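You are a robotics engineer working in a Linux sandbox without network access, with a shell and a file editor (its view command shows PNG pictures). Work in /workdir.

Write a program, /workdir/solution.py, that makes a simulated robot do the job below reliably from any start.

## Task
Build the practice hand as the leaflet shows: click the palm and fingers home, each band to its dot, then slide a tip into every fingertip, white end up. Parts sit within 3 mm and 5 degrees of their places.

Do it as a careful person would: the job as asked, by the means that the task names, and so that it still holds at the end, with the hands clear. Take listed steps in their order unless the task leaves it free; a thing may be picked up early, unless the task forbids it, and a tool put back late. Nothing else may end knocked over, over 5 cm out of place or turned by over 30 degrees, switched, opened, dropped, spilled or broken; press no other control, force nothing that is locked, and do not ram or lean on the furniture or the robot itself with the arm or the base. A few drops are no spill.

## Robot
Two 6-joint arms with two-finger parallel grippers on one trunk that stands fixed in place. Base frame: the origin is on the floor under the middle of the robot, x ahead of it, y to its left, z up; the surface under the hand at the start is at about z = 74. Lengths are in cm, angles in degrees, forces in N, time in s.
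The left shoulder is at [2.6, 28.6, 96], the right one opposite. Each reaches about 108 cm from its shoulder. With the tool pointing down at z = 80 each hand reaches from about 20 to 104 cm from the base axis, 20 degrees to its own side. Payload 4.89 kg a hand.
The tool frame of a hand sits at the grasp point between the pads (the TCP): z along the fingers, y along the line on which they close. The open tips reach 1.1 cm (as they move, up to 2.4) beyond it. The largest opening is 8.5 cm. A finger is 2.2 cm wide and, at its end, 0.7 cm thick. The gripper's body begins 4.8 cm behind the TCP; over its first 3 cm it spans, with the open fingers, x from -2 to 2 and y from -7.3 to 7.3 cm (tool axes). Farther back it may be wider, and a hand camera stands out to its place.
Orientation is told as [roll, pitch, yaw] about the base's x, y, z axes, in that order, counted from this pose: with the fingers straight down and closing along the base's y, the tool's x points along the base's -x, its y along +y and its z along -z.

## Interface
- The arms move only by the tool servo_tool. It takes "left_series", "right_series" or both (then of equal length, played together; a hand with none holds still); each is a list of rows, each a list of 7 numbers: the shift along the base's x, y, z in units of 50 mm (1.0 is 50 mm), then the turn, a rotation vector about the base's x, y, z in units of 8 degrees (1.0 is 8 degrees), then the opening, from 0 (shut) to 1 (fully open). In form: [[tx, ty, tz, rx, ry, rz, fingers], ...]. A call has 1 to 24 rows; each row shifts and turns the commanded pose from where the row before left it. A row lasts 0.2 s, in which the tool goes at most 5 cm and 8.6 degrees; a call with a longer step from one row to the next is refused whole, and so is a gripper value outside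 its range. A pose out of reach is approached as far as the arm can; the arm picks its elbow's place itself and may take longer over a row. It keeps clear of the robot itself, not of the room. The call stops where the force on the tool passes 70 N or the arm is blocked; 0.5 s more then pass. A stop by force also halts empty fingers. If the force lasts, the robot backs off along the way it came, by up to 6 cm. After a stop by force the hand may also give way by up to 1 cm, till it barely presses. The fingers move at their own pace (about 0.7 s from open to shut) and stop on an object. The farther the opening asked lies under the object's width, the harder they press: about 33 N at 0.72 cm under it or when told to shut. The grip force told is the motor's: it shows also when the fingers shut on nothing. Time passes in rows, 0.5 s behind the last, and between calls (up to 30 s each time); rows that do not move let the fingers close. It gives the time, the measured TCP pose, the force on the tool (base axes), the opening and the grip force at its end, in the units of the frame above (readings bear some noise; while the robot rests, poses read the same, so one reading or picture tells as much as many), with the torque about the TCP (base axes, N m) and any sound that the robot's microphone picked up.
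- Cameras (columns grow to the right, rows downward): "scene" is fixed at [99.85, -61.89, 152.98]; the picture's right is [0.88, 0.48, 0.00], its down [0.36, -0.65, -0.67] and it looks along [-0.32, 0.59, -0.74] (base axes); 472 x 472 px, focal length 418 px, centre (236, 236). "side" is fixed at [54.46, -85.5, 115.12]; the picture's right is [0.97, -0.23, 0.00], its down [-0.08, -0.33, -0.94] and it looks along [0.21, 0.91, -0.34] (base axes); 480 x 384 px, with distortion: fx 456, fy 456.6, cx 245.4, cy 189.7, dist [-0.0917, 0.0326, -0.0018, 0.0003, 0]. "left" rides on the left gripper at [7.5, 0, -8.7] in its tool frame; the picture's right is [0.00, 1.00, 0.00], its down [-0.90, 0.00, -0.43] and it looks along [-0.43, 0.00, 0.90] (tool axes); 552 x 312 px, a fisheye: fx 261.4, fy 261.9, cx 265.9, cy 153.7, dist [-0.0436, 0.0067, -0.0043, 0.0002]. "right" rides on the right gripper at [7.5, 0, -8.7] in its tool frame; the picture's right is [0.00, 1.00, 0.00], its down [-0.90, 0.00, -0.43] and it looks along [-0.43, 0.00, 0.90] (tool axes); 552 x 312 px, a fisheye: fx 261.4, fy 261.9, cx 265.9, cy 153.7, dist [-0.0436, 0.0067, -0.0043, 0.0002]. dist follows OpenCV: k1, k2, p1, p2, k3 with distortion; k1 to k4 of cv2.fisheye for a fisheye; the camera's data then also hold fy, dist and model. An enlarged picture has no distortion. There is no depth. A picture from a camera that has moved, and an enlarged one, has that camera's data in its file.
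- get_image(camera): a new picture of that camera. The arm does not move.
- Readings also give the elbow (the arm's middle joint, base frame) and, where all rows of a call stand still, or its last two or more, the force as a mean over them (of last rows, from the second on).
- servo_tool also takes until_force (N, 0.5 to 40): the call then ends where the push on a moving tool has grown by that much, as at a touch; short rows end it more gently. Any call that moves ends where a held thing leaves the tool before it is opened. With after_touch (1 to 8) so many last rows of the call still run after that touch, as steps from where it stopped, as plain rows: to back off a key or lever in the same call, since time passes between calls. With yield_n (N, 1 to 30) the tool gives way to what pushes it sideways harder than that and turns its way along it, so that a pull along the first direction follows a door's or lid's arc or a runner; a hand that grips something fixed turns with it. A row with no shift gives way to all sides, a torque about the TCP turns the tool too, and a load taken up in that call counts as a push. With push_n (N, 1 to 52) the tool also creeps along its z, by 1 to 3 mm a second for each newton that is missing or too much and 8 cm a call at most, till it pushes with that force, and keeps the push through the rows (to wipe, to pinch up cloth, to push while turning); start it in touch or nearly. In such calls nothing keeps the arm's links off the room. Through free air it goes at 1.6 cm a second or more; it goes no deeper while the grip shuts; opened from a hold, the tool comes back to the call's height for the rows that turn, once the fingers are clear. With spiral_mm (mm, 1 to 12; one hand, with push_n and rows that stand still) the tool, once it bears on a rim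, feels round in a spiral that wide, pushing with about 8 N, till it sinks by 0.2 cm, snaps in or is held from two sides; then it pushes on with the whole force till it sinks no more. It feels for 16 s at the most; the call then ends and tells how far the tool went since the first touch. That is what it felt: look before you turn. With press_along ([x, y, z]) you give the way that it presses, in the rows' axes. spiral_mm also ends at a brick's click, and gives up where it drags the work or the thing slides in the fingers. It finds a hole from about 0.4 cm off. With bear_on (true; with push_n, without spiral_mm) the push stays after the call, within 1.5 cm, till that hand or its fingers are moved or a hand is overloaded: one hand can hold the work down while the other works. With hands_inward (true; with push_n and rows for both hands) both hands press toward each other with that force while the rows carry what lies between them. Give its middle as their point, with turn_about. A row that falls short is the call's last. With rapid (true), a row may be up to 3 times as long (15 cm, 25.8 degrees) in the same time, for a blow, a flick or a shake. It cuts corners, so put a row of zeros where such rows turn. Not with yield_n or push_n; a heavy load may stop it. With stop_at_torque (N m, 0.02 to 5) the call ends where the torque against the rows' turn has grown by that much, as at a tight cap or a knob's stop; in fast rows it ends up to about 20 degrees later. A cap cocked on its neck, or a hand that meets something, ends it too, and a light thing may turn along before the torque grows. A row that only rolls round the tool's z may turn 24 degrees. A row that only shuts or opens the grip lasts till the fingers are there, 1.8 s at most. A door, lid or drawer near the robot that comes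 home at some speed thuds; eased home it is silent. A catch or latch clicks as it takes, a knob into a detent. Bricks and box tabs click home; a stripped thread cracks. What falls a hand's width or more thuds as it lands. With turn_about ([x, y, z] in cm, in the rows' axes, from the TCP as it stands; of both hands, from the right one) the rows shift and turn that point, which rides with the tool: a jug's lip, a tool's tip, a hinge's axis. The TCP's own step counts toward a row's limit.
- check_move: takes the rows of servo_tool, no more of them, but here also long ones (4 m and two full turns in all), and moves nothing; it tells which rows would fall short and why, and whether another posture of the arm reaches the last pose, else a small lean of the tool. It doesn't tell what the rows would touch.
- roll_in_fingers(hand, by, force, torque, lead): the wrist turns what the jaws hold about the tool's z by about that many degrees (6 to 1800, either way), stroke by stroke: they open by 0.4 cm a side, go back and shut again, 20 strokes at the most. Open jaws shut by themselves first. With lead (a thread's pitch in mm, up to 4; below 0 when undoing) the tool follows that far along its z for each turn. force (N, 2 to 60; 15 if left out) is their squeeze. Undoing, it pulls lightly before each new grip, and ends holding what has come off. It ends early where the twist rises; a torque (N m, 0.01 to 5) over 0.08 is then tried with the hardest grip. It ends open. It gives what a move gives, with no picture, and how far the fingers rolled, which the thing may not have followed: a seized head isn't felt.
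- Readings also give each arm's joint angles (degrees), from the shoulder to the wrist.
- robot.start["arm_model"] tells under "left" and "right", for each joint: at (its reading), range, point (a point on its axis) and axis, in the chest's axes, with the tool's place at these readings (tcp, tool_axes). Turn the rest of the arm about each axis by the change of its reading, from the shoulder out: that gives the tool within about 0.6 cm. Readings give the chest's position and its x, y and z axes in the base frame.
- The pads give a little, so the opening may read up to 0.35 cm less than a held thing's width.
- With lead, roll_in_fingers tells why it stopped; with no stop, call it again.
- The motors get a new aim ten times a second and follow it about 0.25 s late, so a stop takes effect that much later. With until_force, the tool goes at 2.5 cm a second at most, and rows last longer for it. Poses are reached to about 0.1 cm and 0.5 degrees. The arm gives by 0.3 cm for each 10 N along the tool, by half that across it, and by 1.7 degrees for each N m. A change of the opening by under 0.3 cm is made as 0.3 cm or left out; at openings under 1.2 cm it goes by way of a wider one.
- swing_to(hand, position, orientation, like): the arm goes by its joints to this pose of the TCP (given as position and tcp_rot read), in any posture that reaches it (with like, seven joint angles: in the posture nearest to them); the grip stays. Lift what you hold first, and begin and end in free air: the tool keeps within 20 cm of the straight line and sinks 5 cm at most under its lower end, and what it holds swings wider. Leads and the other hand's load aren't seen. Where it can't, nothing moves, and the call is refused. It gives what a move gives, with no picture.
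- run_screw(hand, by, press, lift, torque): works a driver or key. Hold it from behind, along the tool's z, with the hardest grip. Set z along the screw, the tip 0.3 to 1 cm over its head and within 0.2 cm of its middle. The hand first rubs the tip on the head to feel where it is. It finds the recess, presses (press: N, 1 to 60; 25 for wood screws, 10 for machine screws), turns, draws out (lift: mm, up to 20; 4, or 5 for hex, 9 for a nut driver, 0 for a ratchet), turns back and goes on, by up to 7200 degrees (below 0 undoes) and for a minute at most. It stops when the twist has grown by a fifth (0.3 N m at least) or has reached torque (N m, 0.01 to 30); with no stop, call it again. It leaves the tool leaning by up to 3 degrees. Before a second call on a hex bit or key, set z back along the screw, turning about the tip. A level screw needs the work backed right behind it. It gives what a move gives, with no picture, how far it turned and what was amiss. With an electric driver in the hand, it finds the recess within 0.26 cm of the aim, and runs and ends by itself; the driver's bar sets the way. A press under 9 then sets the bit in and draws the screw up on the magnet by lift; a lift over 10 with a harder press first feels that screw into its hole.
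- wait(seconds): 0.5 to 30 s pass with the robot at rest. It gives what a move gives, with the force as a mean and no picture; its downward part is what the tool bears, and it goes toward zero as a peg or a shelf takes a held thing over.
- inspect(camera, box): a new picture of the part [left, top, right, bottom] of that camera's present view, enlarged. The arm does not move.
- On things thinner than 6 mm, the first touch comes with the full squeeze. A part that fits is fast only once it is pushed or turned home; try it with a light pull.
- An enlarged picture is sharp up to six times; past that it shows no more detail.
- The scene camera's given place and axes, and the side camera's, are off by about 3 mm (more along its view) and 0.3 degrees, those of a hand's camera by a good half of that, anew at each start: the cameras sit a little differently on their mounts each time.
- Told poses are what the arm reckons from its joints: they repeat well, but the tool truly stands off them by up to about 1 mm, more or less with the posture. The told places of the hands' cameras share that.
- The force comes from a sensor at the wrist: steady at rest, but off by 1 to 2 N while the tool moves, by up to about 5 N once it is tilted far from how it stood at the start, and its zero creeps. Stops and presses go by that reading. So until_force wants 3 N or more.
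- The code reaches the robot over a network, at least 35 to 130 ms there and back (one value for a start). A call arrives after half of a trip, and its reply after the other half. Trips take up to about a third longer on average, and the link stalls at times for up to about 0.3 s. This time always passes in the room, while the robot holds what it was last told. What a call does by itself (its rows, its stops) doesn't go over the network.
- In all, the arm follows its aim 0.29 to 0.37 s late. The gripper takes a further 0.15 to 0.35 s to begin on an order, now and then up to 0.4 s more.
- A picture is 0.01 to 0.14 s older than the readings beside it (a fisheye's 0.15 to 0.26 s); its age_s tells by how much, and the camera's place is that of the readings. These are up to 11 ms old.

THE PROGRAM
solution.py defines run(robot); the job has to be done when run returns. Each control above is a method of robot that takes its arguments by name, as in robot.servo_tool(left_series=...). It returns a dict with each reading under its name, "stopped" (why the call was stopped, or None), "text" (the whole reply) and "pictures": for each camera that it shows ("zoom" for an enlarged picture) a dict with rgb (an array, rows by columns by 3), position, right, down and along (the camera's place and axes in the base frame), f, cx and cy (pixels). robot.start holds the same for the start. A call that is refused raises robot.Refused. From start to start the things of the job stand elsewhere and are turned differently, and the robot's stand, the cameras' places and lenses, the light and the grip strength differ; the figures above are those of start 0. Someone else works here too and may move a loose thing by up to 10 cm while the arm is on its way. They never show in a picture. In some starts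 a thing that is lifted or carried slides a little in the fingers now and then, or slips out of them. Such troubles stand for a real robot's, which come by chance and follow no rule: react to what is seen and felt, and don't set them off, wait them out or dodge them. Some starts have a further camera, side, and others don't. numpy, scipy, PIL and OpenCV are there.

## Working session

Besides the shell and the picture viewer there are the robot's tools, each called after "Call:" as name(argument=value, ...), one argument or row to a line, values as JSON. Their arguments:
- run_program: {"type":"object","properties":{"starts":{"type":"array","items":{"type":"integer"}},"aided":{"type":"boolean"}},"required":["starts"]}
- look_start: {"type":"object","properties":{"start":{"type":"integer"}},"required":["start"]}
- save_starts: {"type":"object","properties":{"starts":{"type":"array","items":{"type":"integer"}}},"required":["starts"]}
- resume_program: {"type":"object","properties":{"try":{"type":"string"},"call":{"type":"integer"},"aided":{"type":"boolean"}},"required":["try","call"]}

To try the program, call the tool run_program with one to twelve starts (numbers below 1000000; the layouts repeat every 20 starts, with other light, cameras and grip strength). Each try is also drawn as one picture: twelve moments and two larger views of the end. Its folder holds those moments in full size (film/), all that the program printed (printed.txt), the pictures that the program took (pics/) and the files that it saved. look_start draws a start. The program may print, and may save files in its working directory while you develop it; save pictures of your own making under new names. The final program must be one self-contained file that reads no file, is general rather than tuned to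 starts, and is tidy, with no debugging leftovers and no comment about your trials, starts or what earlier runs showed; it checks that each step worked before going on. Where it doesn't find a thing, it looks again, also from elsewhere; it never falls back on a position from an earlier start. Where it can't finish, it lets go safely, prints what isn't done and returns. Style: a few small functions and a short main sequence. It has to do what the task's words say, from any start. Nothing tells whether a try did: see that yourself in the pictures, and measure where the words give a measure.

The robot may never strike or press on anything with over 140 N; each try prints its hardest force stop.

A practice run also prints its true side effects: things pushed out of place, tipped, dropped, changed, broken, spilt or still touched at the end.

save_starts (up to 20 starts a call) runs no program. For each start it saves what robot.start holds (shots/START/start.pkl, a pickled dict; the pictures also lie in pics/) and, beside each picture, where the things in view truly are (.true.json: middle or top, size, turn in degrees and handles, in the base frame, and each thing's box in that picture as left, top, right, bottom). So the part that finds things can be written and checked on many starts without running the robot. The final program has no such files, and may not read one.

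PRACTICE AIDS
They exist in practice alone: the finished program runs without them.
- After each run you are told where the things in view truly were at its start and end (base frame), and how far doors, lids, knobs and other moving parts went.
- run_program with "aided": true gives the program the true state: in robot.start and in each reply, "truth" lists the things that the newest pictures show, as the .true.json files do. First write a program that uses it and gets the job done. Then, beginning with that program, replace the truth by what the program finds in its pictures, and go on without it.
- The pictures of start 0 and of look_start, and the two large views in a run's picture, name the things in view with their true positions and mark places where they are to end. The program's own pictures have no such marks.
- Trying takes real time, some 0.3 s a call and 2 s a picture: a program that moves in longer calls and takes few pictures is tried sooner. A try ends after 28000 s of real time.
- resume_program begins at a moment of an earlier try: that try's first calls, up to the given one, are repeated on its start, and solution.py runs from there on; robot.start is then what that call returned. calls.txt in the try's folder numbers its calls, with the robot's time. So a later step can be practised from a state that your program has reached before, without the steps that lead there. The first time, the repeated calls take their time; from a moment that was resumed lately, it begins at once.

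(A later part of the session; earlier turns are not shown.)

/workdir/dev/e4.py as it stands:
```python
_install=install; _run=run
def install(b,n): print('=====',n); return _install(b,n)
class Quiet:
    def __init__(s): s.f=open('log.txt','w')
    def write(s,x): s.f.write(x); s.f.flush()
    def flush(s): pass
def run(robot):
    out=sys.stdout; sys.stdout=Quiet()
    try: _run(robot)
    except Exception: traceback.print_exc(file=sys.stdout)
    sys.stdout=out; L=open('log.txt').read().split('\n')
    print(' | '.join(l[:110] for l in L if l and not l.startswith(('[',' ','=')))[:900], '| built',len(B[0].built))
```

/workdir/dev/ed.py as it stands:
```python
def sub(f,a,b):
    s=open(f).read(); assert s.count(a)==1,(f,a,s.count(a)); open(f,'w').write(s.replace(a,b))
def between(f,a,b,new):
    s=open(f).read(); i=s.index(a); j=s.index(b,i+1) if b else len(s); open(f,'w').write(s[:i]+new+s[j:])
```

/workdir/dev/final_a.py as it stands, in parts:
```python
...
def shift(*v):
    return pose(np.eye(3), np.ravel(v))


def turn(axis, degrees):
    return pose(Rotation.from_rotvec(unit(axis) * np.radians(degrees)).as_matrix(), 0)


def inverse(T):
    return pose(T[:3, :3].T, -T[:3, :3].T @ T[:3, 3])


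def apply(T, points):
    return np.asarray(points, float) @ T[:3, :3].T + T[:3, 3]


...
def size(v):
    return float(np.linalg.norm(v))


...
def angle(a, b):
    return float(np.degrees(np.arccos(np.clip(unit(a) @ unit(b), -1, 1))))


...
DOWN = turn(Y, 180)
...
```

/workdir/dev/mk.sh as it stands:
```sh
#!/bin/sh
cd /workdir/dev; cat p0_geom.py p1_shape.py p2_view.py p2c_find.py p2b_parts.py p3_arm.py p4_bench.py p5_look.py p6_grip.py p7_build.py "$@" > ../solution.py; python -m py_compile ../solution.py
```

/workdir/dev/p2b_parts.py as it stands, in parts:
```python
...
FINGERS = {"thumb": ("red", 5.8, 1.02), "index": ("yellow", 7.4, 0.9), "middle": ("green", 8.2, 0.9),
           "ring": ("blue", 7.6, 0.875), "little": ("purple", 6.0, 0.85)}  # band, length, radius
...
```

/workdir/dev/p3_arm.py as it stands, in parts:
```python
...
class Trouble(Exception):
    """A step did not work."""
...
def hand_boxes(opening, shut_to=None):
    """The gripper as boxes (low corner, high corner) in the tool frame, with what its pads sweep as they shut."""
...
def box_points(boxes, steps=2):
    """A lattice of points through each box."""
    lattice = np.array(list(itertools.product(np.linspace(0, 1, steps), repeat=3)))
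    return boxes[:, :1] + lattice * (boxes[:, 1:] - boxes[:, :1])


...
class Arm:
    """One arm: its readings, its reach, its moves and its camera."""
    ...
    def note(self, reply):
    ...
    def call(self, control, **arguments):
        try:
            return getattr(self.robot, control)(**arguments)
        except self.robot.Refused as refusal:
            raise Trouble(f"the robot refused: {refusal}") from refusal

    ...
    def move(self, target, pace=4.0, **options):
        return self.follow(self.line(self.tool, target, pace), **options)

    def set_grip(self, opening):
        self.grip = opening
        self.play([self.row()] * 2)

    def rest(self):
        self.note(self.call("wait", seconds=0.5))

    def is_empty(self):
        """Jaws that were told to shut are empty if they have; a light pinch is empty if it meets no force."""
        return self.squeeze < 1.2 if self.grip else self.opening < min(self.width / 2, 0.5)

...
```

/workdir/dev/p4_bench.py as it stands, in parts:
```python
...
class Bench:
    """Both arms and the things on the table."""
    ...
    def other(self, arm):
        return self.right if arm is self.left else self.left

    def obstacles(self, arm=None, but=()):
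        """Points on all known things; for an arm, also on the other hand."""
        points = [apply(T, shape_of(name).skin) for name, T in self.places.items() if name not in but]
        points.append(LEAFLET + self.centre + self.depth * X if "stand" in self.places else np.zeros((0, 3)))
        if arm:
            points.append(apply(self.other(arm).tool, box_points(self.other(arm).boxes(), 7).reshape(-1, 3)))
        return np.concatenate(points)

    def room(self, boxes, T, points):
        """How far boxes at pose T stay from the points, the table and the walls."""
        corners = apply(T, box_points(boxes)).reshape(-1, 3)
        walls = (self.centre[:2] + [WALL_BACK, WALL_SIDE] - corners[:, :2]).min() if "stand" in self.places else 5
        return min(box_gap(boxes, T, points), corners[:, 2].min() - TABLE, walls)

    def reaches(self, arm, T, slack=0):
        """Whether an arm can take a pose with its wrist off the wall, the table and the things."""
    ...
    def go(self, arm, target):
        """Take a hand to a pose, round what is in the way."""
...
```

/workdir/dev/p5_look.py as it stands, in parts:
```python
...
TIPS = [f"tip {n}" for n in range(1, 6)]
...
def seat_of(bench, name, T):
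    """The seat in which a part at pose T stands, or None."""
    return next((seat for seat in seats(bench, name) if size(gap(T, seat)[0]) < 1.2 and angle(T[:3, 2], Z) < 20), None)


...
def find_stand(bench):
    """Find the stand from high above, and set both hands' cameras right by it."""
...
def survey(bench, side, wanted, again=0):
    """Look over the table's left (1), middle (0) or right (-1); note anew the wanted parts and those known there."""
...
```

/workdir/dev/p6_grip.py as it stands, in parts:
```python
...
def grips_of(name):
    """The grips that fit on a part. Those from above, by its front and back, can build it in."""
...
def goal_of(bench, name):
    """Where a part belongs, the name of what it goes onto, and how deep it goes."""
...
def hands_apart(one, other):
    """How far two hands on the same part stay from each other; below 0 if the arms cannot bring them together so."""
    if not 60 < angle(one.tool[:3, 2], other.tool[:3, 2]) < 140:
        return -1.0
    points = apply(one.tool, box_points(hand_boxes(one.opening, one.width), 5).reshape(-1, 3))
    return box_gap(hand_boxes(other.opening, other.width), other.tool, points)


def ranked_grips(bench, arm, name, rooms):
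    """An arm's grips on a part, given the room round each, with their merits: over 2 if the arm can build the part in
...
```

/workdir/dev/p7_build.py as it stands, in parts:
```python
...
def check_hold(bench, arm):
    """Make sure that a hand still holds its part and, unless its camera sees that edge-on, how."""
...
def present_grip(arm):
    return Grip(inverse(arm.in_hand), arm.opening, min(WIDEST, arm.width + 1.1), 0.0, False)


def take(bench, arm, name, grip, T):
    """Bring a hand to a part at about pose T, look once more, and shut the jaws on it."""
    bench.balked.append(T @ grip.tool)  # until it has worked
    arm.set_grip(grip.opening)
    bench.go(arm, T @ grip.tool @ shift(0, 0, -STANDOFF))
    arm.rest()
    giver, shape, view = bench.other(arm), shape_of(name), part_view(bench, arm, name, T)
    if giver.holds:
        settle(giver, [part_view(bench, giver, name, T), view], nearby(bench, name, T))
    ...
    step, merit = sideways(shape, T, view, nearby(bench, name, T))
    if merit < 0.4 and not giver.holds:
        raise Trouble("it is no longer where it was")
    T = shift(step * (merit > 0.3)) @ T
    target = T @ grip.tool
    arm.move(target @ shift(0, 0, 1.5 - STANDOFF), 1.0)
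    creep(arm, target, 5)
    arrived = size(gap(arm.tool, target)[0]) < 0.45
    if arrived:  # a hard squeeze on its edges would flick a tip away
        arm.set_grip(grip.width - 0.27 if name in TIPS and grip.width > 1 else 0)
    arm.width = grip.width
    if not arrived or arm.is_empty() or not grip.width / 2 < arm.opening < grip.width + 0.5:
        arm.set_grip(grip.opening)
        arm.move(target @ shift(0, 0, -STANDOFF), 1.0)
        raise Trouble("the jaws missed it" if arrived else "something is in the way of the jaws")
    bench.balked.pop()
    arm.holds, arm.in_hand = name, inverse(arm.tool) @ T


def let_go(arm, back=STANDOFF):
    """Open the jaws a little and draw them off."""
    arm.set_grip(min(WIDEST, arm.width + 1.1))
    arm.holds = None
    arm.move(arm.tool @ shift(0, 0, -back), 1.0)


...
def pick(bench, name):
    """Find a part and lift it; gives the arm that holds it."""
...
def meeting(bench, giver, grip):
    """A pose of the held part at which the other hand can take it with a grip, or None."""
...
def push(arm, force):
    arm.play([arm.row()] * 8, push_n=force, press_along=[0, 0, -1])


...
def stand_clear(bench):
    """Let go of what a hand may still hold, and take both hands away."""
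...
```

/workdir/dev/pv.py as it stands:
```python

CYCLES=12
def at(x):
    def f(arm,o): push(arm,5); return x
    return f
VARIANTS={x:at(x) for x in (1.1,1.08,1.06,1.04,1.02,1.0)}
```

```bash
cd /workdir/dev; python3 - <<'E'
from ed import *
sub('p3_arm.py','self.squeeze < 1.2 if','self.squeeze < 1 if')
sub('p7_build.py','''    if arrived:  # a hard squeeze on its edges would flick a tip away
        arm.set_grip(grip.width - 0.27 if name in TIPS and grip.width > 1 else 0)
''','''    if arrived and name in TIPS and grip.width > 1:
        pinch(arm, grip)
    elif arrived:
        arm.set_grip(0)
''')
sub('p7_build.py','''def take(''','''def pinch(arm, grip):
    """Shut the jaws lightly on a tip's edges; from a hard squeeze it would shoot off if it slipped."""
    opening = grip.width - 0.085
    for _ in range(4):
        arm.set_grip(opening)
        if 2.2 < arm.squeeze < 10:
            return
        opening += 0.02 if arm.squeeze > 5 else -0.015
        arm.set_grip(grip.width + 0.5)
    arm.set_grip(grip.width - 0.27)


def take(''')
E
cat > pinch.py <<'E'

_rng=np.random.default_rng(); VAR=[None]; INFO={}
_sg=Arm.set_grip
def sg(self,o):
    _sg(self,o)
    if 0.7<o<1.2: INFO.setdefault('f',[]).append(self.squeeze)
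Arm.set_grip=sg
_pinch=pinch
def pinch(arm,grip):
    INFO['arm']=arm
    if VAR[0]: push(arm,VAR[0])
    INFO['low']=round(apply(arm.tool,box_points(hand_boxes(arm.opening)[[0,4]]).reshape(-1,3))[:,2].min()-74,2); INFO['F']=float(arm.force[2]); INFO['lean']=round(angle(arm.tool[:3,2],-Z))
    _pinch(arm,grip)
def stray(b):
    survey(b,0,[n for n in TIPS if n not in b.places])
    for side in (-1,1,None):
        n=next((n for n in TIPS if n in b.places and seat_of(b,n,b.places[n]) is None),None)
        if n or side is None: return n
        survey(b,side,[n for n in TIPS if n not in b.places])
def toss(b,arm):
    b.go(arm,shift(b.centre+[-12,-3,6.3])@turn(X,35)@DOWN); let_go(arm); return stray(b)
def lay(b,arm,name):
    for _ in range(200):
        T=shift(b.centre+[_rng.uniform(-13,-10),_rng.uniform(-10,10),0.4])@turn(Z,_rng.uniform(0,360))@turn(Y,90)@shift(0,0,-2)
        for S in (T,T@turn(Z,180)):
            H=S@inverse(arm.in_hand)
            if angle(H[:3,2],-Z)<50 and b.reaches(arm,shift(0,0,3)@H) and b.reaches(arm,H) and b.room(hand_boxes(2.2),H,b.obstacles(arm))>0.05:
                b.go(arm,shift(0,0,3)@H); arm.move(H,1.0); b.places[name]=S; let_go(arm); return name
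    return toss(b,arm)
def _run(robot):
    b=Bench(robot); find_stand(b); survey(b,-1,TIPS); survey(b,1,[])
    for n in ('cuff','palm',*FINGERS): g=goal_of(b,n); b.places[n]=g[0]; b.built[n]=g[1]
    name=None; res=collections.defaultdict(list)
    for k in range(CYCLES):
        try:
            INFO.clear(); out='ok'; VAR[0]=VARIANTS[k%len(VARIANTS)]
            if name is None:
                name=next(n for n in TIPS if n in b.places and seat_of(b,n,b.places[n]) is not None); name=toss(b,pick(b,name))
                if name is None: continue
            arm=pick(b,name); taker=b.other(arm); held=present_grip(arm); INFO['st']='lifted'
            if 'f' in INFO:
                T=next(T for T in (meeting(b,arm,g) for _,g in ranked_grips(b,taker,name,[hands_apart(held,g)-0.1 for g in grips_of(name)])[:60]) if T is not None)
                b.go(arm,T@held.tool); INFO['st']='went'; check_hold(b,arm); arm.note(arm.call('wait',seconds=8)); INFO['end']=arm.squeeze
                if arm.is_empty(): raise Trouble('late slip')
            INFO['st']='back'; name=lay(b,arm,name)
        except Lost: out='LOST'; name=None
        except StopIteration: out='stop'; break
        except Trouble as t:
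            out='miss' if 'missed' in str(t) else 'fell' if 'left the tool' in str(t) or 'slip' in str(t) else str(t)[:20]
            at=INFO['arm'].tool[:3,3] if 'arm' in INFO else None
            for a in (b.left,b.right):
                if a.holds: a.rest(); a.set_grip(2.2); a.holds=None
            name=stray(b)
            if at is not None: INFO['flew']=round(size((b.places[name][:3,3]-at)[:2])) if name else 99
        INFO.pop('arm',0); print('  RES',VAR[0],out,INFO)
        if 'f' in INFO: res[VAR[0]].append(out)
    for v,r in res.items(): print(v,dict(collections.Counter(r)))
    stand_clear(b)
E
printf '\nCYCLES=18\nVARIANTS=[0,3]\n' > pv.py; ./mk.sh dbg.py e4.py pinch.py pv.py
```

```text
(no output)
```

Call:
run_program(
  starts=[101,107,112,116],
)

```text
start 101: the program ran to its end; ended at 1850 s after 858 calls; force stops 0; side effects: hand tip4 on the floor; picture: runs/070_start101/film.png
truly, at the start (base frame, cm): hand stand middle [73.3, 9.0, 77.1], turned -90.0 degrees; gold wrist cuff middle [81.3, 33.6, 75.5], turned -116.0 degrees; long french tip middle [72.4, -10.8, 77.0], turned -86.0 degrees; long french tip middle [72.7, -15.8, 77.0], turned -86.0 degrees; long french tip middle [73.2, -20.8, 77.0], turned -86.0 degrees; long french tip middle [73.5, -25.8, 77.0], turned -86.0 degrees; long french tip middle [73.7, -30.8, 77.0], turned -86.0 degrees; practice palm middle [79.9, 48.1, 76.3], turned 44.0 degrees; practice thumb middle [61.3, 54.3, 75.0], turned 157.0 degrees; index finger middle [63.8, 28.2, 79.4], turned -90.0 degrees; middle finger middle [63.8, 33.2, 79.8], turned -90.0 degrees; ring finger middle [63.8, 48.2, 79.5], turned -90.0 degrees; little finger middle [63.8, 38.2, 78.7], turned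 -90.0 degrees; right practice hand parts board middle [73.1, -20.8, 75.1], turned -86.0 degrees; left practice hand parts board middle [69.3, 38.2, 75.3], turned -90.0 degrees
truly, at the end (base frame, cm): hand stand middle [73.3, 9.0, 77.1], turned -90.0 degrees; gold wrist cuff middle [81.3, 33.6, 75.5], turned -116.0 degrees; long french tip middle [72.4, -10.8, 77.0], turned -86.0 degrees; long french tip middle [72.7, -15.8, 77.0], turned -86.0 degrees; long french tip middle [60.5, 18.5, 74.1], turned -86.0 degrees; long french tip middle [73.5, -25.8, 77.0], turned -86.0 degrees; long french tip middle [13.7, -23.3, 0.1], turned 140.0 degrees; practice palm middle [79.9, 48.1, 76.3], turned 44.0 degrees; practice thumb middle [61.3, 54.3, 75.0], turned 157.0 degrees; index finger middle [63.8, 28.2, 79.4], turned -90.0 degrees; middle finger middle [63.8, 33.2, 79.8], turned -90.0 degrees; ring finger middle [63.8, 48.2, 79.5], turned -90.0 degrees; little finger middle [63.8, 38.2, 78.7], turned -90.0 degrees; left practice hand parts board middle [69.3, 38.2, 75.3], turned -90.0 degrees
0 {'ok': 5, 'fell': 4} | 3 {'ok': 6, 'fell': 2} | built 7

start 107: the program ran to its end; ended at 1611 s after 743 calls; force stops 0; side effects: none; picture: runs/070_start107/film.png
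truly, at the start (base frame, cm): hand stand middle [73.3, 9.0, 77.1], turned -90.0 degrees; gold wrist cuff middle [77.7, 43.9, 75.9], turned 99.0 degrees; long french tip middle [64.1, -8.8, 77.0], turned -91.0 degrees; long french tip middle [64.0, -13.8, 77.0], turned -91.0 degrees; long french tip middle [64.1, -18.8, 77.0], turned -91.0 degrees; long french tip middle [64.0, -23.8, 77.0], turned -91.0 degrees; long french tip middle [63.8, -28.8, 77.0], turned -91.0 degrees; practice palm middle [79.6, 28.9, 76.4], turned -20.0 degrees; practice thumb middle [65.2, 54.6, 75.0], turned -38.0 degrees; index finger middle [63.7, 28.8, 79.4], turned -91.0 degrees; middle finger middle [63.9, 33.8, 79.8], turned -91.0 degrees; ring finger middle [64.2, 48.8, 79.5], turned -91.0 degrees; little finger middle [64.0, 38.8, 78.7], turned -91.0 degrees; left practice hand parts board middle [69.5, 38.7, 75.3], turned -91.0 degrees; right practice hand parts board middle [64.0, -18.8, 75.1], turned -91.0 degrees
truly, at the end (base frame, cm): hand stand middle [73.3, 9.0, 77.1], turned -90.0 degrees; gold wrist cuff middle [77.7, 43.9, 75.9], turned 99.0 degrees; long french tip middle [64.1, -8.8, 77.0], turned -91.0 degrees; long french tip middle [64.0, -13.8, 77.0], turned -91.0 degrees; long french tip middle [62.0, 4.6, 74.1], turned -90.0 degrees; long french tip middle [60.8, 13.7, 74.1], turned 178.0 degrees; long french tip middle [63.8, -28.8, 77.0], turned -91.0 degrees; practice palm middle [79.6, 28.9, 76.4], turned -20.0 degrees; practice thumb middle [65.2, 54.6, 75.0], turned -38.0 degrees; index finger middle [63.7, 28.8, 79.4], turned -91.0 degrees; middle finger middle [63.9, 33.8, 79.8], turned -91.0 degrees; ring finger middle [64.2, 48.8, 79.5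], turned -91.0 degrees; little finger middle [64.0, 38.8, 78.7], turned -91.0 degrees; left practice hand parts board middle [69.5, 38.7, 75.3], turned -91.0 degrees; right practice hand parts board middle [64.0, -18.8, 75.1], turned -91.0 degrees
0 {'miss': 1, 'ok': 7, 'fell': 1} | 3 {'ok': 6, 'fell': 2} | built 7

start 112: the program ran to its end; ended at 1596 s after 739 calls; force stops 0; side effects: none; picture: runs/070_start112/film.png
truly, at the start (base frame, cm): hand stand middle [63.3, 14.0, 77.1], turned -90.0 degrees; gold wrist cuff middle [68.4, 52.3, 75.9], turned 83.0 degrees; long french tip middle [50.8, -3.6, 77.0], turned -75.0 degrees; long french tip middle [52.1, -8.4, 77.0], turned -75.0 degrees; long french tip middle [53.5, -13.2, 77.0], turned -75.0 degrees; long french tip middle [54.8, -18.1, 77.0], turned -75.0 degrees; long french tip middle [55.9, -23.0, 77.0], turned -75.0 degrees; practice palm middle [69.9, 44.4, 76.3], turned 19.0 degrees; practice thumb middle [45.8, 43.8, 75.0], turned 154.0 degrees; index finger middle [54.7, 33.6, 79.4], turned -84.0 degrees; middle finger middle [54.2, 38.6, 79.8], turned -84.0 degrees; ring finger middle [52.7, 53.5, 79.5], turned -84.0 degrees; little finger middle [53.7, 43.5, 78.7], turned -84.0 degrees; left practice hand parts board middle [59.2, 44.1, 75.3], turned -84.0 degrees; right practice hand parts board middle [53.4, -13.3, 75.1], turned -75.0 degrees
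truly, at the end (base frame, cm): hand stand middle [63.3, 14.0, 77.1], turned -90.0 degrees; gold wrist cuff middle [68.4, 52.3, 75.9], turned 83.0 degrees; long french tip middle [51.7, 11.1, 74.1], turned 1.0 degrees; long french tip middle [52.4, -8.4, 77.0], turned -76.0 degrees; long french tip middle [60.8, 4.4, 74.1], turned 51.0 degrees; long french tip middle [54.9, -18.0, 77.0], turned -76.0 degrees; long french tip middle [56.2, -22.9, 77.0], turned -76.0 degrees; practice palm middle [69.9, 44.4, 76.3], turned 19.0 degrees; practice thumb middle [45.8, 43.8, 75.0], turned 154.0 degrees; index finger middle [54.7, 33.6, 79.4], turned -84.0 degrees; middle finger middle [54.2, 38.6, 79.8], turned -84.0 degrees; ring finger middle [52.7, 53.5, 79.5], turned -84.0 degrees; little finger middle [53.7, 43.5, 78.7], turned -84.0 degrees; left practice hand parts board middle [59.2, 44.1, 75.3], turned -84.0 degrees; right practice hand parts board middle [53.7, -13.2, 75.1], turned -76.0 degrees
0 {'ok': 9} | 3 {'ok': 7, 'fell': 1} | built 7

start 116: the program ran to its end; ended at 1697 s after 777 calls; force stops 0; side effects: none; picture: runs/070_start116/film.png
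truly, at the start (base frame, cm): hand stand middle [68.3, 4.0, 77.1], turned -90.0 degrees; gold wrist cuff middle [74.1, 32.1, 75.9], turned -16.0 degrees; long french tip middle [60.7, -15.7, 77.0], turned -63.0 degrees; long french tip middle [62.9, -20.2, 77.0], turned -63.0 degrees; long french tip middle [65.3, -24.6, 77.0], turned -63.0 degrees; long french tip middle [67.5, -29.1, 77.0], turned -63.0 degrees; long french tip middle [69.7, -33.6, 77.0], turned -63.0 degrees; practice palm middle [74.3, 23.7, 76.5], turned 17.0 degrees; practice thumb middle [51.8, 36.1, 75.0], turned -137.0 degrees; index finger middle [60.2, 23.8, 79.4], turned -87.0 degrees; middle finger middle [60.0, 28.8, 79.8], turned -87.0 degrees; ring finger middle [59.1, 43.7, 79.5], turned -87.0 degrees; little finger middle [59.7, 33.7, 78.7], turned -87.0 degrees; right practice hand parts board middle [65.2, -24.6, 75.1], turned -63.0 degrees; left practice hand parts board middle [65.2, 34.1, 75.3], turned -87.0 degrees
truly, at the end (base frame, cm): hand stand middle [68.3, 4.0, 77.1], turned -90.0 degrees; gold wrist cuff middle [74.1, 32.1, 75.9], turned -16.0 degrees; long french tip middle [57.9, 3.0, 74.1], turned -131.0 degrees; long french tip middle [67.8, -7.3, 74.1], turned 166.0 degrees; long french tip middle [56.6, -3.2, 74.1], turned -107.0 degrees; long french tip middle [67.3, -29.2, 77.0], turned -63.0 degrees; long french tip middle [69.6, -33.6, 77.0], turned -63.0 degrees; practice palm middle [74.3, 23.7, 76.5], turned 17.0 degrees; practice thumb middle [51.8, 36.1, 75.0], turned -137.0 degrees; index finger middle [60.2, 23.8, 79.4], turned -87.0 degrees; middle finger middle [60.0, 28.8, 79.8], turned -87.0 degrees; ring finger middle [59.1, 43.7,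 79.5], turned -87.0 degrees; little finger middle [59.7, 33.7, 78.7], turned -87.0 degrees; left practice hand parts board middle [65.2, 34.1, 75.3], turned -87.0 degrees; right practice hand parts board middle [65.1, -24.7, 75.1], turned -63.0 degrees
0 {'ok': 7, 'fell': 1} | 3 {'ok': 7, 'fell': 1} | built 7
```

```bash
cd /workdir/runs; cp ../dev/clean_v5.py ../solution.py; for s in 101 107 112 116; do echo == $s; grep "RES\|Error" 070_start$s/log.txt | sed "s/np.float64//g; s/[{}']//g" | cut -c1-190; done
```

```text
== 101
  RES 0 ok low: (0.08), F: 2.2, lean: 20, f: [1.0, 3.4], st: back, end: 3.5
  RES 3 ok st: back
  RES 0 fell low: (0.07), F: 1.2, lean: 20, f: [3.1], st: went, flew: 6
  RES 3 ok low: (0.66), F: 2.9, lean: 45, f: [2.8], st: back, end: 3.2
  RES 0 ok low: (0.09), F: 1.8, lean: 20, f: [2.5], st: back, end: 2.3
  RES 3 ok low: (0.09), F: 4.0, lean: 20, f: [4.0], st: back, end: 4.4
  RES 0 ok low: (0.06), F: 0.0, lean: 20, f: [2.7], st: back, end: 2.5
  RES 3 ok low: (0.09), F: 1.5, lean: 20, f: [2.1, 3.5], st: back, end: 3.9
  RES 0 ok low: (0.08), F: 0.6, lean: 20, f: [3.4], st: back, end: 3.3
  RES 3 fell low: (0.11), F: 1.3, lean: 20, f: [1.5, 4.4], st: went, flew: 4
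  RES 0 fell low: (0.07), F: 0.8, lean: 20, f: [1.8, 4.3], st: went, flew: 5
  RES 3 ok low: (0.06), F: 3.1, lean: 20, f: [4.2], st: back, end: 4.6
  RES 0 fell low: (0.06), F: 1.1, lean: 20, f: [0.9, 3.5], st: went, flew: 4
  RES 3 fell low: (0.04), F: 2.7, lean: 20, f: [7.9], st: back, end: 6.9, flew: 13
  RES 0 fell low: (0.1), F: 2.0, lean: 20, f: [0.5, 3.6], st: went, flew: 2
  RES 3 ok low: (0.04), F: 2.9, lean: 20, f: [9.4], st: back, end: 8.8
  RES 0 ok low: (0.08), F: 0.9, lean: 20, f: [2.0, 4.5], st: back, end: 3.9
  RES 3 ok low: (0.05), F: 3.0, lean: 20, f: [1.3, 3.8], st: back, end: 3.3
== 107
  RES 0 miss low: (0.13), F: 0.5, lean: 20, f: [0.1, 0.1, 0.0, 0.0, 0.1], flew: 12
  RES 3 ok low: (0.1), F: 2.2, lean: 20, f: [0.8, 3.9], st: back, end: 4.5
  RES 0 ok low: (0.12), F: 0.1, lean: 20, f: [0.4, 2.7], st: back, end: 3.0
  RES 3 fell low: (0.11), F: 2.7, lean: 20, f: [7.4], flew: 1
  RES 0 ok low: (0.13), F: 0.2, lean: 20, f: [1.6, 3.5], st: back, end: 3.0
  RES 3 ok low: (0.12), F: 2.2, lean: 20, f: [0.9, 2.4], st: back, end: 2.9
  RES 0 ok low: (0.05), F: 2.9, lean: 20, f: [2.3], st: back, end: 2.5
  RES 3 ok st: back
  RES 0 fell low: (0.09), F: -0.6, lean: 20, f: [1.2, 3.7], st: went, flew: 8
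  RES 3 ok low: (0.12), F: 2.5, lean: 21, f: [1.3, 3.1], st: back, end: 3.0
  RES 0 ok low: (0.05), F: 1.6, lean: 20, f: [2.6], st: back, end: 2.8
  RES 3 ok low: (0.05), F: 3.0, lean: 20, f: [0.2, 2.2, 4.2], st: back, end: 4.6
  RES 0 ok low: (0.24), F: 2.6, lean: 16, f: [10.6, 1.3, 3.2], st: back, end: 4.0
  RES 3 ok low: (0.04), F: 3.5, lean: 20, f: [4.1], st: back, end: 4.0
  RES 0 ok low: (0.12), F: -0.4, lean: 19, f: [0.7, 4.0], st: back, end: 3.8
  RES 3 fell low: (0.06), F: 2.7, lean: 20, f: [7.2], flew: 1
  RES 0 ok low: (0.05), F: 0.2, lean: 20, f: [1.4, 3.6], st: back, end: 3.4
  RES 3 ok low: (0.05), F: 3.4, lean: 20, f: [4.6], st: back, end: 4.9
== 112
  RES 0 ok low: (0.07), F: 4.7, lean: 20, f: [2.0, 3.6], st: back, end: 3.6
  RES 3 ok low: (0.03), F: 2.5, lean: 20, f: [2.8], st: back, end: 2.4
  RES 0 ok low: (0.1), F: 1.5, lean: 19, f: [1.1, 3.1], st: back, end: 2.9
  RES 3 fell low: (0.04), F: 3.8, lean: 13, f: [0.7, 3.2], st: went, flew: 10
  RES 0 ok low: (0.02), F: -1.7, lean: 19, f: [1.0, 3.2], st: back, end: 2.8
  RES 3 ok low: (0.03), F: 3.9, lean: 19, f: [3.4], st: back, end: 3.0
  RES 0 ok low: (0.06), F: 0.5, lean: 20, f: [0.6, 2.2, 4.4], st: back, end: 3.9
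  RES 3 ok low: (0.01), F: 3.7, lean: 20, f: [14.4, 0.1, 2.2, 3.8], st: back, end: 3.5
  RES 0 ok low: (0.02), F: 2.7, lean: 20, f: [3.2], st: back, end: 2.5
  RES 3 ok low: (0.04), F: 3.1, lean: 19, f: [1.5, 2.8], st: back, end: 3.2
  RES 0 ok low: (0.03), F: -0.5, lean: 20, f: [1.4, 3.8], st: back, end: 3.7
  RES 3 ok low: (0.06), F: 2.9, lean: 19, f: [0.7, 2.7], st: back, end: 2.7
  RES 0 ok low: (0.08), F: 1.1, lean: 20, f: [0.1, 2.8], st: back, end: 2.4
  RES 3 ok low: (0.08), F: 4.3, lean: 20, f: [1.0, 3.8], st: back, end: 2.7
  RES 0 ok low: (0.08), F: 1.6, lean: 20, f: [1.3, 2.8], st: back, end: 3.5
  RES 3 ok low: (0.08), F: 1.5, lean: 20, f: [1.3, 3.3], st: back, end: 3.5
  RES 0 ok low: (0.07), F: 2.0, lean: 19, f: [0.8, 2.4], st: back, end: 2.3
  RES 3 ok st: back
== 116
  RES 0 ok low: (0.11), F: 0.3, lean: 20, f: [0.7, 1.6, 4.1], st: back, end: 3.9
  RES 3 ok st: back
  RES 0 fell low: (0.08), F: 3.6, lean: 34, f: [0.0, 1.0, 2.1, 2.0, 17.1], st: lifted, flew: 10
  RES 3 ok low: (0.11), F: 4.3, lean: 20, f: [24.9, 0.6, 2.3], st: back, end: 2.1
  RES 0 ok low: (0.11), F: 0.7, lean: 20, f: [0.4, 1.9, 2.8], st: back, end: 2.9
  RES 3 ok low: (0.09), F: 4.0, lean: 20, f: [3.3], st: back, end: 3.0
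  RES 0 ok low: (0.11), F: 1.9, lean: 20, f: [0.5, 2.5], st: back, end: 1.7
  RES 3 ok low: (0.13), F: 2.3, lean: 20, f: [2.5], st: back, end: 2.8
  RES 0 ok low: (0.11), F: 0.1, lean: 20, f: [1.3, 2.6], st: back, end: 2.4
  RES 3 ok low: (0.1), F: 2.6, lean: 21, f: [1.9, 3.0], st: back, end: 2.7
  RES 0 ok low: (0.11), F: 1.0, lean: 19, f: [3.5], st: back, end: 2.5
  RES 3 ok low: (0.11), F: 4.4, lean: 20, f: [2.9], st: back, end: 3.3
  RES 0 ok low: (0.11), F: 0.2, lean: 20, f: [1.1, 3.0], st: back, end: 2.7
  RES 3 ok low: (0.1), F: 4.4, lean: 20, f: [3.2], st: back, end: 3.3
  RES 0 ok st: back
  RES 3 fell low: (0.09), F: 3.2, lean: 35, f: [2.8], st: went, flew: 16
  RES 0 ok low: (0.13), F: -0.5, lean: 20, f: [0.7, 2.4], st: back, end: 2.1
  RES 3 ok low: (0.11), F: 2.2, lean: 20, f: [0.8, 2.9], st: back, end: 2.4
```

```bash
cd /workdir/runs; cmp ../solution.py ../dev/clean_v5.py && echo "solution = v5"; grep -v "sideways\|settle" 070_start101/log.txt | head -42 | cut -c1-200; grep -n "thud" 070_start101/log.txt | cut -c1-120 | head
```

```text
solution = v5
[1] pick/examine merit 0.70 moved [-0.03  0.02  0.01] [-0.21  0.84  0.17] []
  t117 pick/take/creep right 12 {'until_force': 5} went [ 0.02  0.01 -3.61] at [ 73.1 -20.6  80. ] F [ 0.6 -0.3 -0.1] open 1.37 0.1 
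  t119 pick/take right 2 {} went [0. 0. 0.] at [ 73.1 -20.6  80. ] F [ 0.5 -0.1 -0.5] open 0.19 33.4 
[3] pick/lift merit 0.91 moved [-0.04  0.6   0.07] [-0.06  0.21 -0.15] [0.19]
[4] pick/examine merit 0.85 moved [-0.01  0.03 -0.06] [-0.3  -3.02  0.22] []
  t190 pick/take/creep left 12 {'until_force': 5} went [ 0.12  1.01 -2.96] at [61.69  7.5  76.62] F [ 0.9 -1.5  2.2] open 2.24 0.0 stopped in row 12 (left hand): FORCE's line, as far along as the tool
  RES 0 ok {'low': np.float64(0.08), 'F': 2.2, 'lean': 20, 'f': [1.0, 3.4], 'st': 'back', 'end': 3.5}
[8] pick/examine merit 0.00 moved [-0.08  0.06  0.  ] [ 0.01  0.03 -0.15] []
[9] pick/examine merit 0.00 moved [-0.05  0.06 -0.17] [-0.01 -0.04 -0.8 ] []
[10] pick/examine merit 0.69 moved [0.02 0.03 0.05] [-1.02 -2.52  0.12] []
  t306 pick/take/creep right 12 {'until_force': 5} went [ 0.09 -0.19 -3.51] at [ 73.72 -30.64  80.  ] F [-0.1  0.7 -0.4] open 1.29 0.0 
  t308 pick/take right 2 {} went [0.01 0.01 0.01] at [ 73.73 -30.63  80.01] F [ 1.   0.6 -0.1] open 0.19 33.6 
[12] pick/lift merit 0.91 moved [-0.02  0.07  0.07] [-0.05  0.25 -0.15] [0.19]
  RES 3 ok {'st': 'back'}
[13] pick/examine merit 0.84 moved [-0.02 -0.01  0.01] [ 2.46 -2.6  -0.26] []
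  t380 pick/take/creep left 12 {'until_force': 5} went [ 0.75 -0.75 -3.03] at [63.77 15.1  76.6 ] F [ 1.2 -0.8  1.2] open 2.17 0.1 stopped in row 12 (left hand): FORCE's line, as far along as the tool
  RES 0 fell {'low': np.float64(0.07), 'F': 1.2, 'lean': 20, 'f': [3.1], 'st': 'went', 'flew': 6}
[16] pick/examine merit 0.82 moved [-0.04  0.02 -0.04] [-2.26  1.12 -1.26] []
  t462 pick/take/creep right 12 {'until_force': 5} went [ 2.19 -1.16 -2.54] at [65.85 11.19 77.21] F [-1.6  0.5 -0.7] open 2.2 0.0 
  t464 pick/take/push right 8 {'push_n': 3, 'press_along': [0, 0, -1]} went [-0.09  0.06 -0.16] at [65.76 11.25 77.05] F [-3.4  2.3  2.9] open 2.2 0.4 
  RES 3 ok {'low': np.float64(0.66), 'F': 2.9, 'lean': 45, 'f': [2.8], 'st': 'back', 'end': 3.2}
[20] pick/examine merit 0.89 moved [-0.03  0.03 -0.05] [-2.77 -5.92  0.34] []
  t551 pick/shove left 2 {} went [0. 0. 0.] at [67.59 11.66 91.6 ] F [ 0.7  0.7 -0.1] open 0.0 28.7 
  t558 pick/shove/creep left 23 {'until_force': 3} went [ 0.02  0.   -2.87] at [65.94 10.88 76.56] F [0.4 0.7 1.1] open 0.0 29.8 stopped in row 22 (left hand): FORCE's line, as far along as the tool g
  t564 pick/shove left 23 {'push_n': 3, 'press_along': [0, 0, -1]} went [-1.79  1.02 -0.01] at [64.15 11.9  76.55] F [1.3 0.2 2.7] open 0.0 29.7 
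[21] pick/examine merit 0.55 moved [-0.51  0.27 -0.02] [3.49 6.06 0.01] []
[22] pick/examine merit 0.25 moved [0.17 0.28 0.7 ] [-0.96  1.17 -1.04] []
[23] pick/examine merit 0.86 moved [ 0.21 -0.22 -0.46] [-1.32 -1.87 -2.7 ] []
[24] pick/examine merit 0.86 moved [-0. -0. -0.] [-0.01  0.01  0.  ] []
  t604 pick/take/creep left 12 {'until_force': 5} went [ 0.54  0.88 -2.92] at [64.96 13.11 76.62] F [ 0.9 -1.2  1.8] open 2.2 0.1 stopped in row 12 (left hand): FORCE's line, as far along as the tool 
  RES 0 ok {'low': np.float64(0.09), 'F': 1.8, 'lean': 20, 'f': [2.5], 'st': 'back', 'end': 2.3}
[28] pick/examine merit 0.87 moved [-0.03 -0.06 -0.3 ] [-0.24 -0.09 -1.1 ] []
  t676 pick/take/creep left 12 {'until_force': 5} went [ 0.79  0.59 -2.97] at [62.72 19.5  76.62] F [ 1.6 -1.   1.6] open 2.24 0.3 stopped in row 12 (left hand): FORCE's line, as far along as the tool
  t678 pick/take/push left 8 {'push_n': 3, 'press_along': [0, 0, -1]} went [0. 0. 0.] at [62.72 19.5  76.62] F [ 1.4 -0.8  4. ] open 2.24 0.1 
  RES 3 ok {'low': np.float64(0.09), 'F': 4.0, 'lean': 20, 'f': [4.0], 'st': 'back', 'end': 4.4}
[32] pick/examine merit 0.00 moved [ 0.03  0.12 -0.01] [0.04 0.07 0.57] []
[33] pick/examine merit 0.00 moved [-0.01  0.13 -0.03] [ 0.03  0.02 -0.14] []
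[34] pick/examine merit 0.90 moved [-0.13  0.24 -0.32] [-6.34  5.29  4.2 ] []
  t793 pick/take/creep right 12 {'until_force': 5} went [-1.06 -0.34 -3.04] at [54.81  4.   76.6 ] F [0.2 0.2 0. ] open 2.2 0.6 stopped in row 12 (right hand): FORCE's line, as far along as the tool g
  RES 0 ok {'low': np.float64(0.06), 'F': 0.0, 'lean': 20, 'f': [2.7], 'st': 'back', 'end': 2.5}
[38] pick/examine merit 0.00 moved [ 0.07  0.06 -0.01] [0.02 0.06 0.05] []
[39] pick/examine merit 0.00 moved [ 0.08  0.22 -0.  ] [0.12 0.06 0.35] []
110:  t1491  right 33 {} went [-0.83 -0.36  6.86] at [64.65  1.74 88.91] F [1.4 0.4 0.2] open 0.84 0.0 heard: thud | sto
```

```bash
cd /workdir; ls dev; cmp solution.py dev/clean_v5.py && echo same_as_v5; wc -l dev/p[0-7]*.py; cat dev/mk.sh; ls runs | tail -12
```

```text
b1.py
b2.py
b3.py
b4.py
b5.py
b6.py
bak
bak2
bak3
bak4
bak5
bak6
base0.py
board6.pkl
c_stat.py
cal298.pkl
cal6.pkl
cap.py
clean_v2.py
clean_v3.py
clean_v4.py
clean_v5.py
clean_v6.py
dbg.py
drop.py
drop2.py
drop3.py
e1.py
e2.py
e3.py
e4.py
ed.py
eye4L.pkl
final_a.py
fitdev.py
ids.py
j1.py
j2.py
j3.py
j4.py
j5.py
j6.py
kin_t.py
lib.py
look_tips.py
m_board.py
m_finger.py
m_palm.py
m_palm2.py
m_palm3.py
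m_palm4.py
m_stand.py
m_tip.py
mk.sh
mkj.py
mkres.py
mont.py
p0_geom.py
p1_shape.py
p2_view.py
p2b_parts.py
p2c_find.py
p3_arm.py
p4_bench.py
p5_look.py
p6_grip.py
p7_build.py
palm6.pkl
palmT4.pkl
palmfit.pkl
pd.py
pd3.py
pinch.py
places20.pkl
pv.py
pv2.py
recal.py
shapefit.py
show.sh
t_aa.py
t_ab.py
t_ac.py
t_ad.py
t_ae.py
t_af.py
t_ag.py
t_ah.py
t_ai.py
t_b.py
t_c.py
t_cal.py
t_eq.py
t_f.py
t_find.py
t_g.py
t_h.py
t_l.py
t_l2.py
t_m.py
t_o.py
t_o2.py
t_p.py
t_palm.py
t_q.py
t_r.py
t_s.py
t_w.py
t_w2.py
t_w3.py
t_x.py
t_y.py
t_z.py
thumbfit.pkl
turn_test.py
util.py
x.py
same_as_v5
   75 dev/p0_geom.py
  116 dev/p1_shape.py
  210 dev/p2_view.py
   85 dev/p2b_parts.py
   25 dev/p2c_find.py
  198 dev/p3_arm.py
  131 dev/p4_bench.py
  258 dev/p5_look.py
  222 dev/p6_grip.py
  472 dev/p7_build.py
 1792 total
#!/bin/sh
cd /workdir/dev; cat p0_geom.py p1_shape.py p2_view.py p2c_find.py p2b_parts.py p3_arm.py p4_bench.py p5_look.py p6_grip.py p7_build.py "$@" > ../solution.py; python -m py_compile ../solution.py
067_start101
067_start107
067_start112
067_start116
068_start101
068_start112
069_start101
069_start112
070_start101
070_start107
070_start112
070_start116
```

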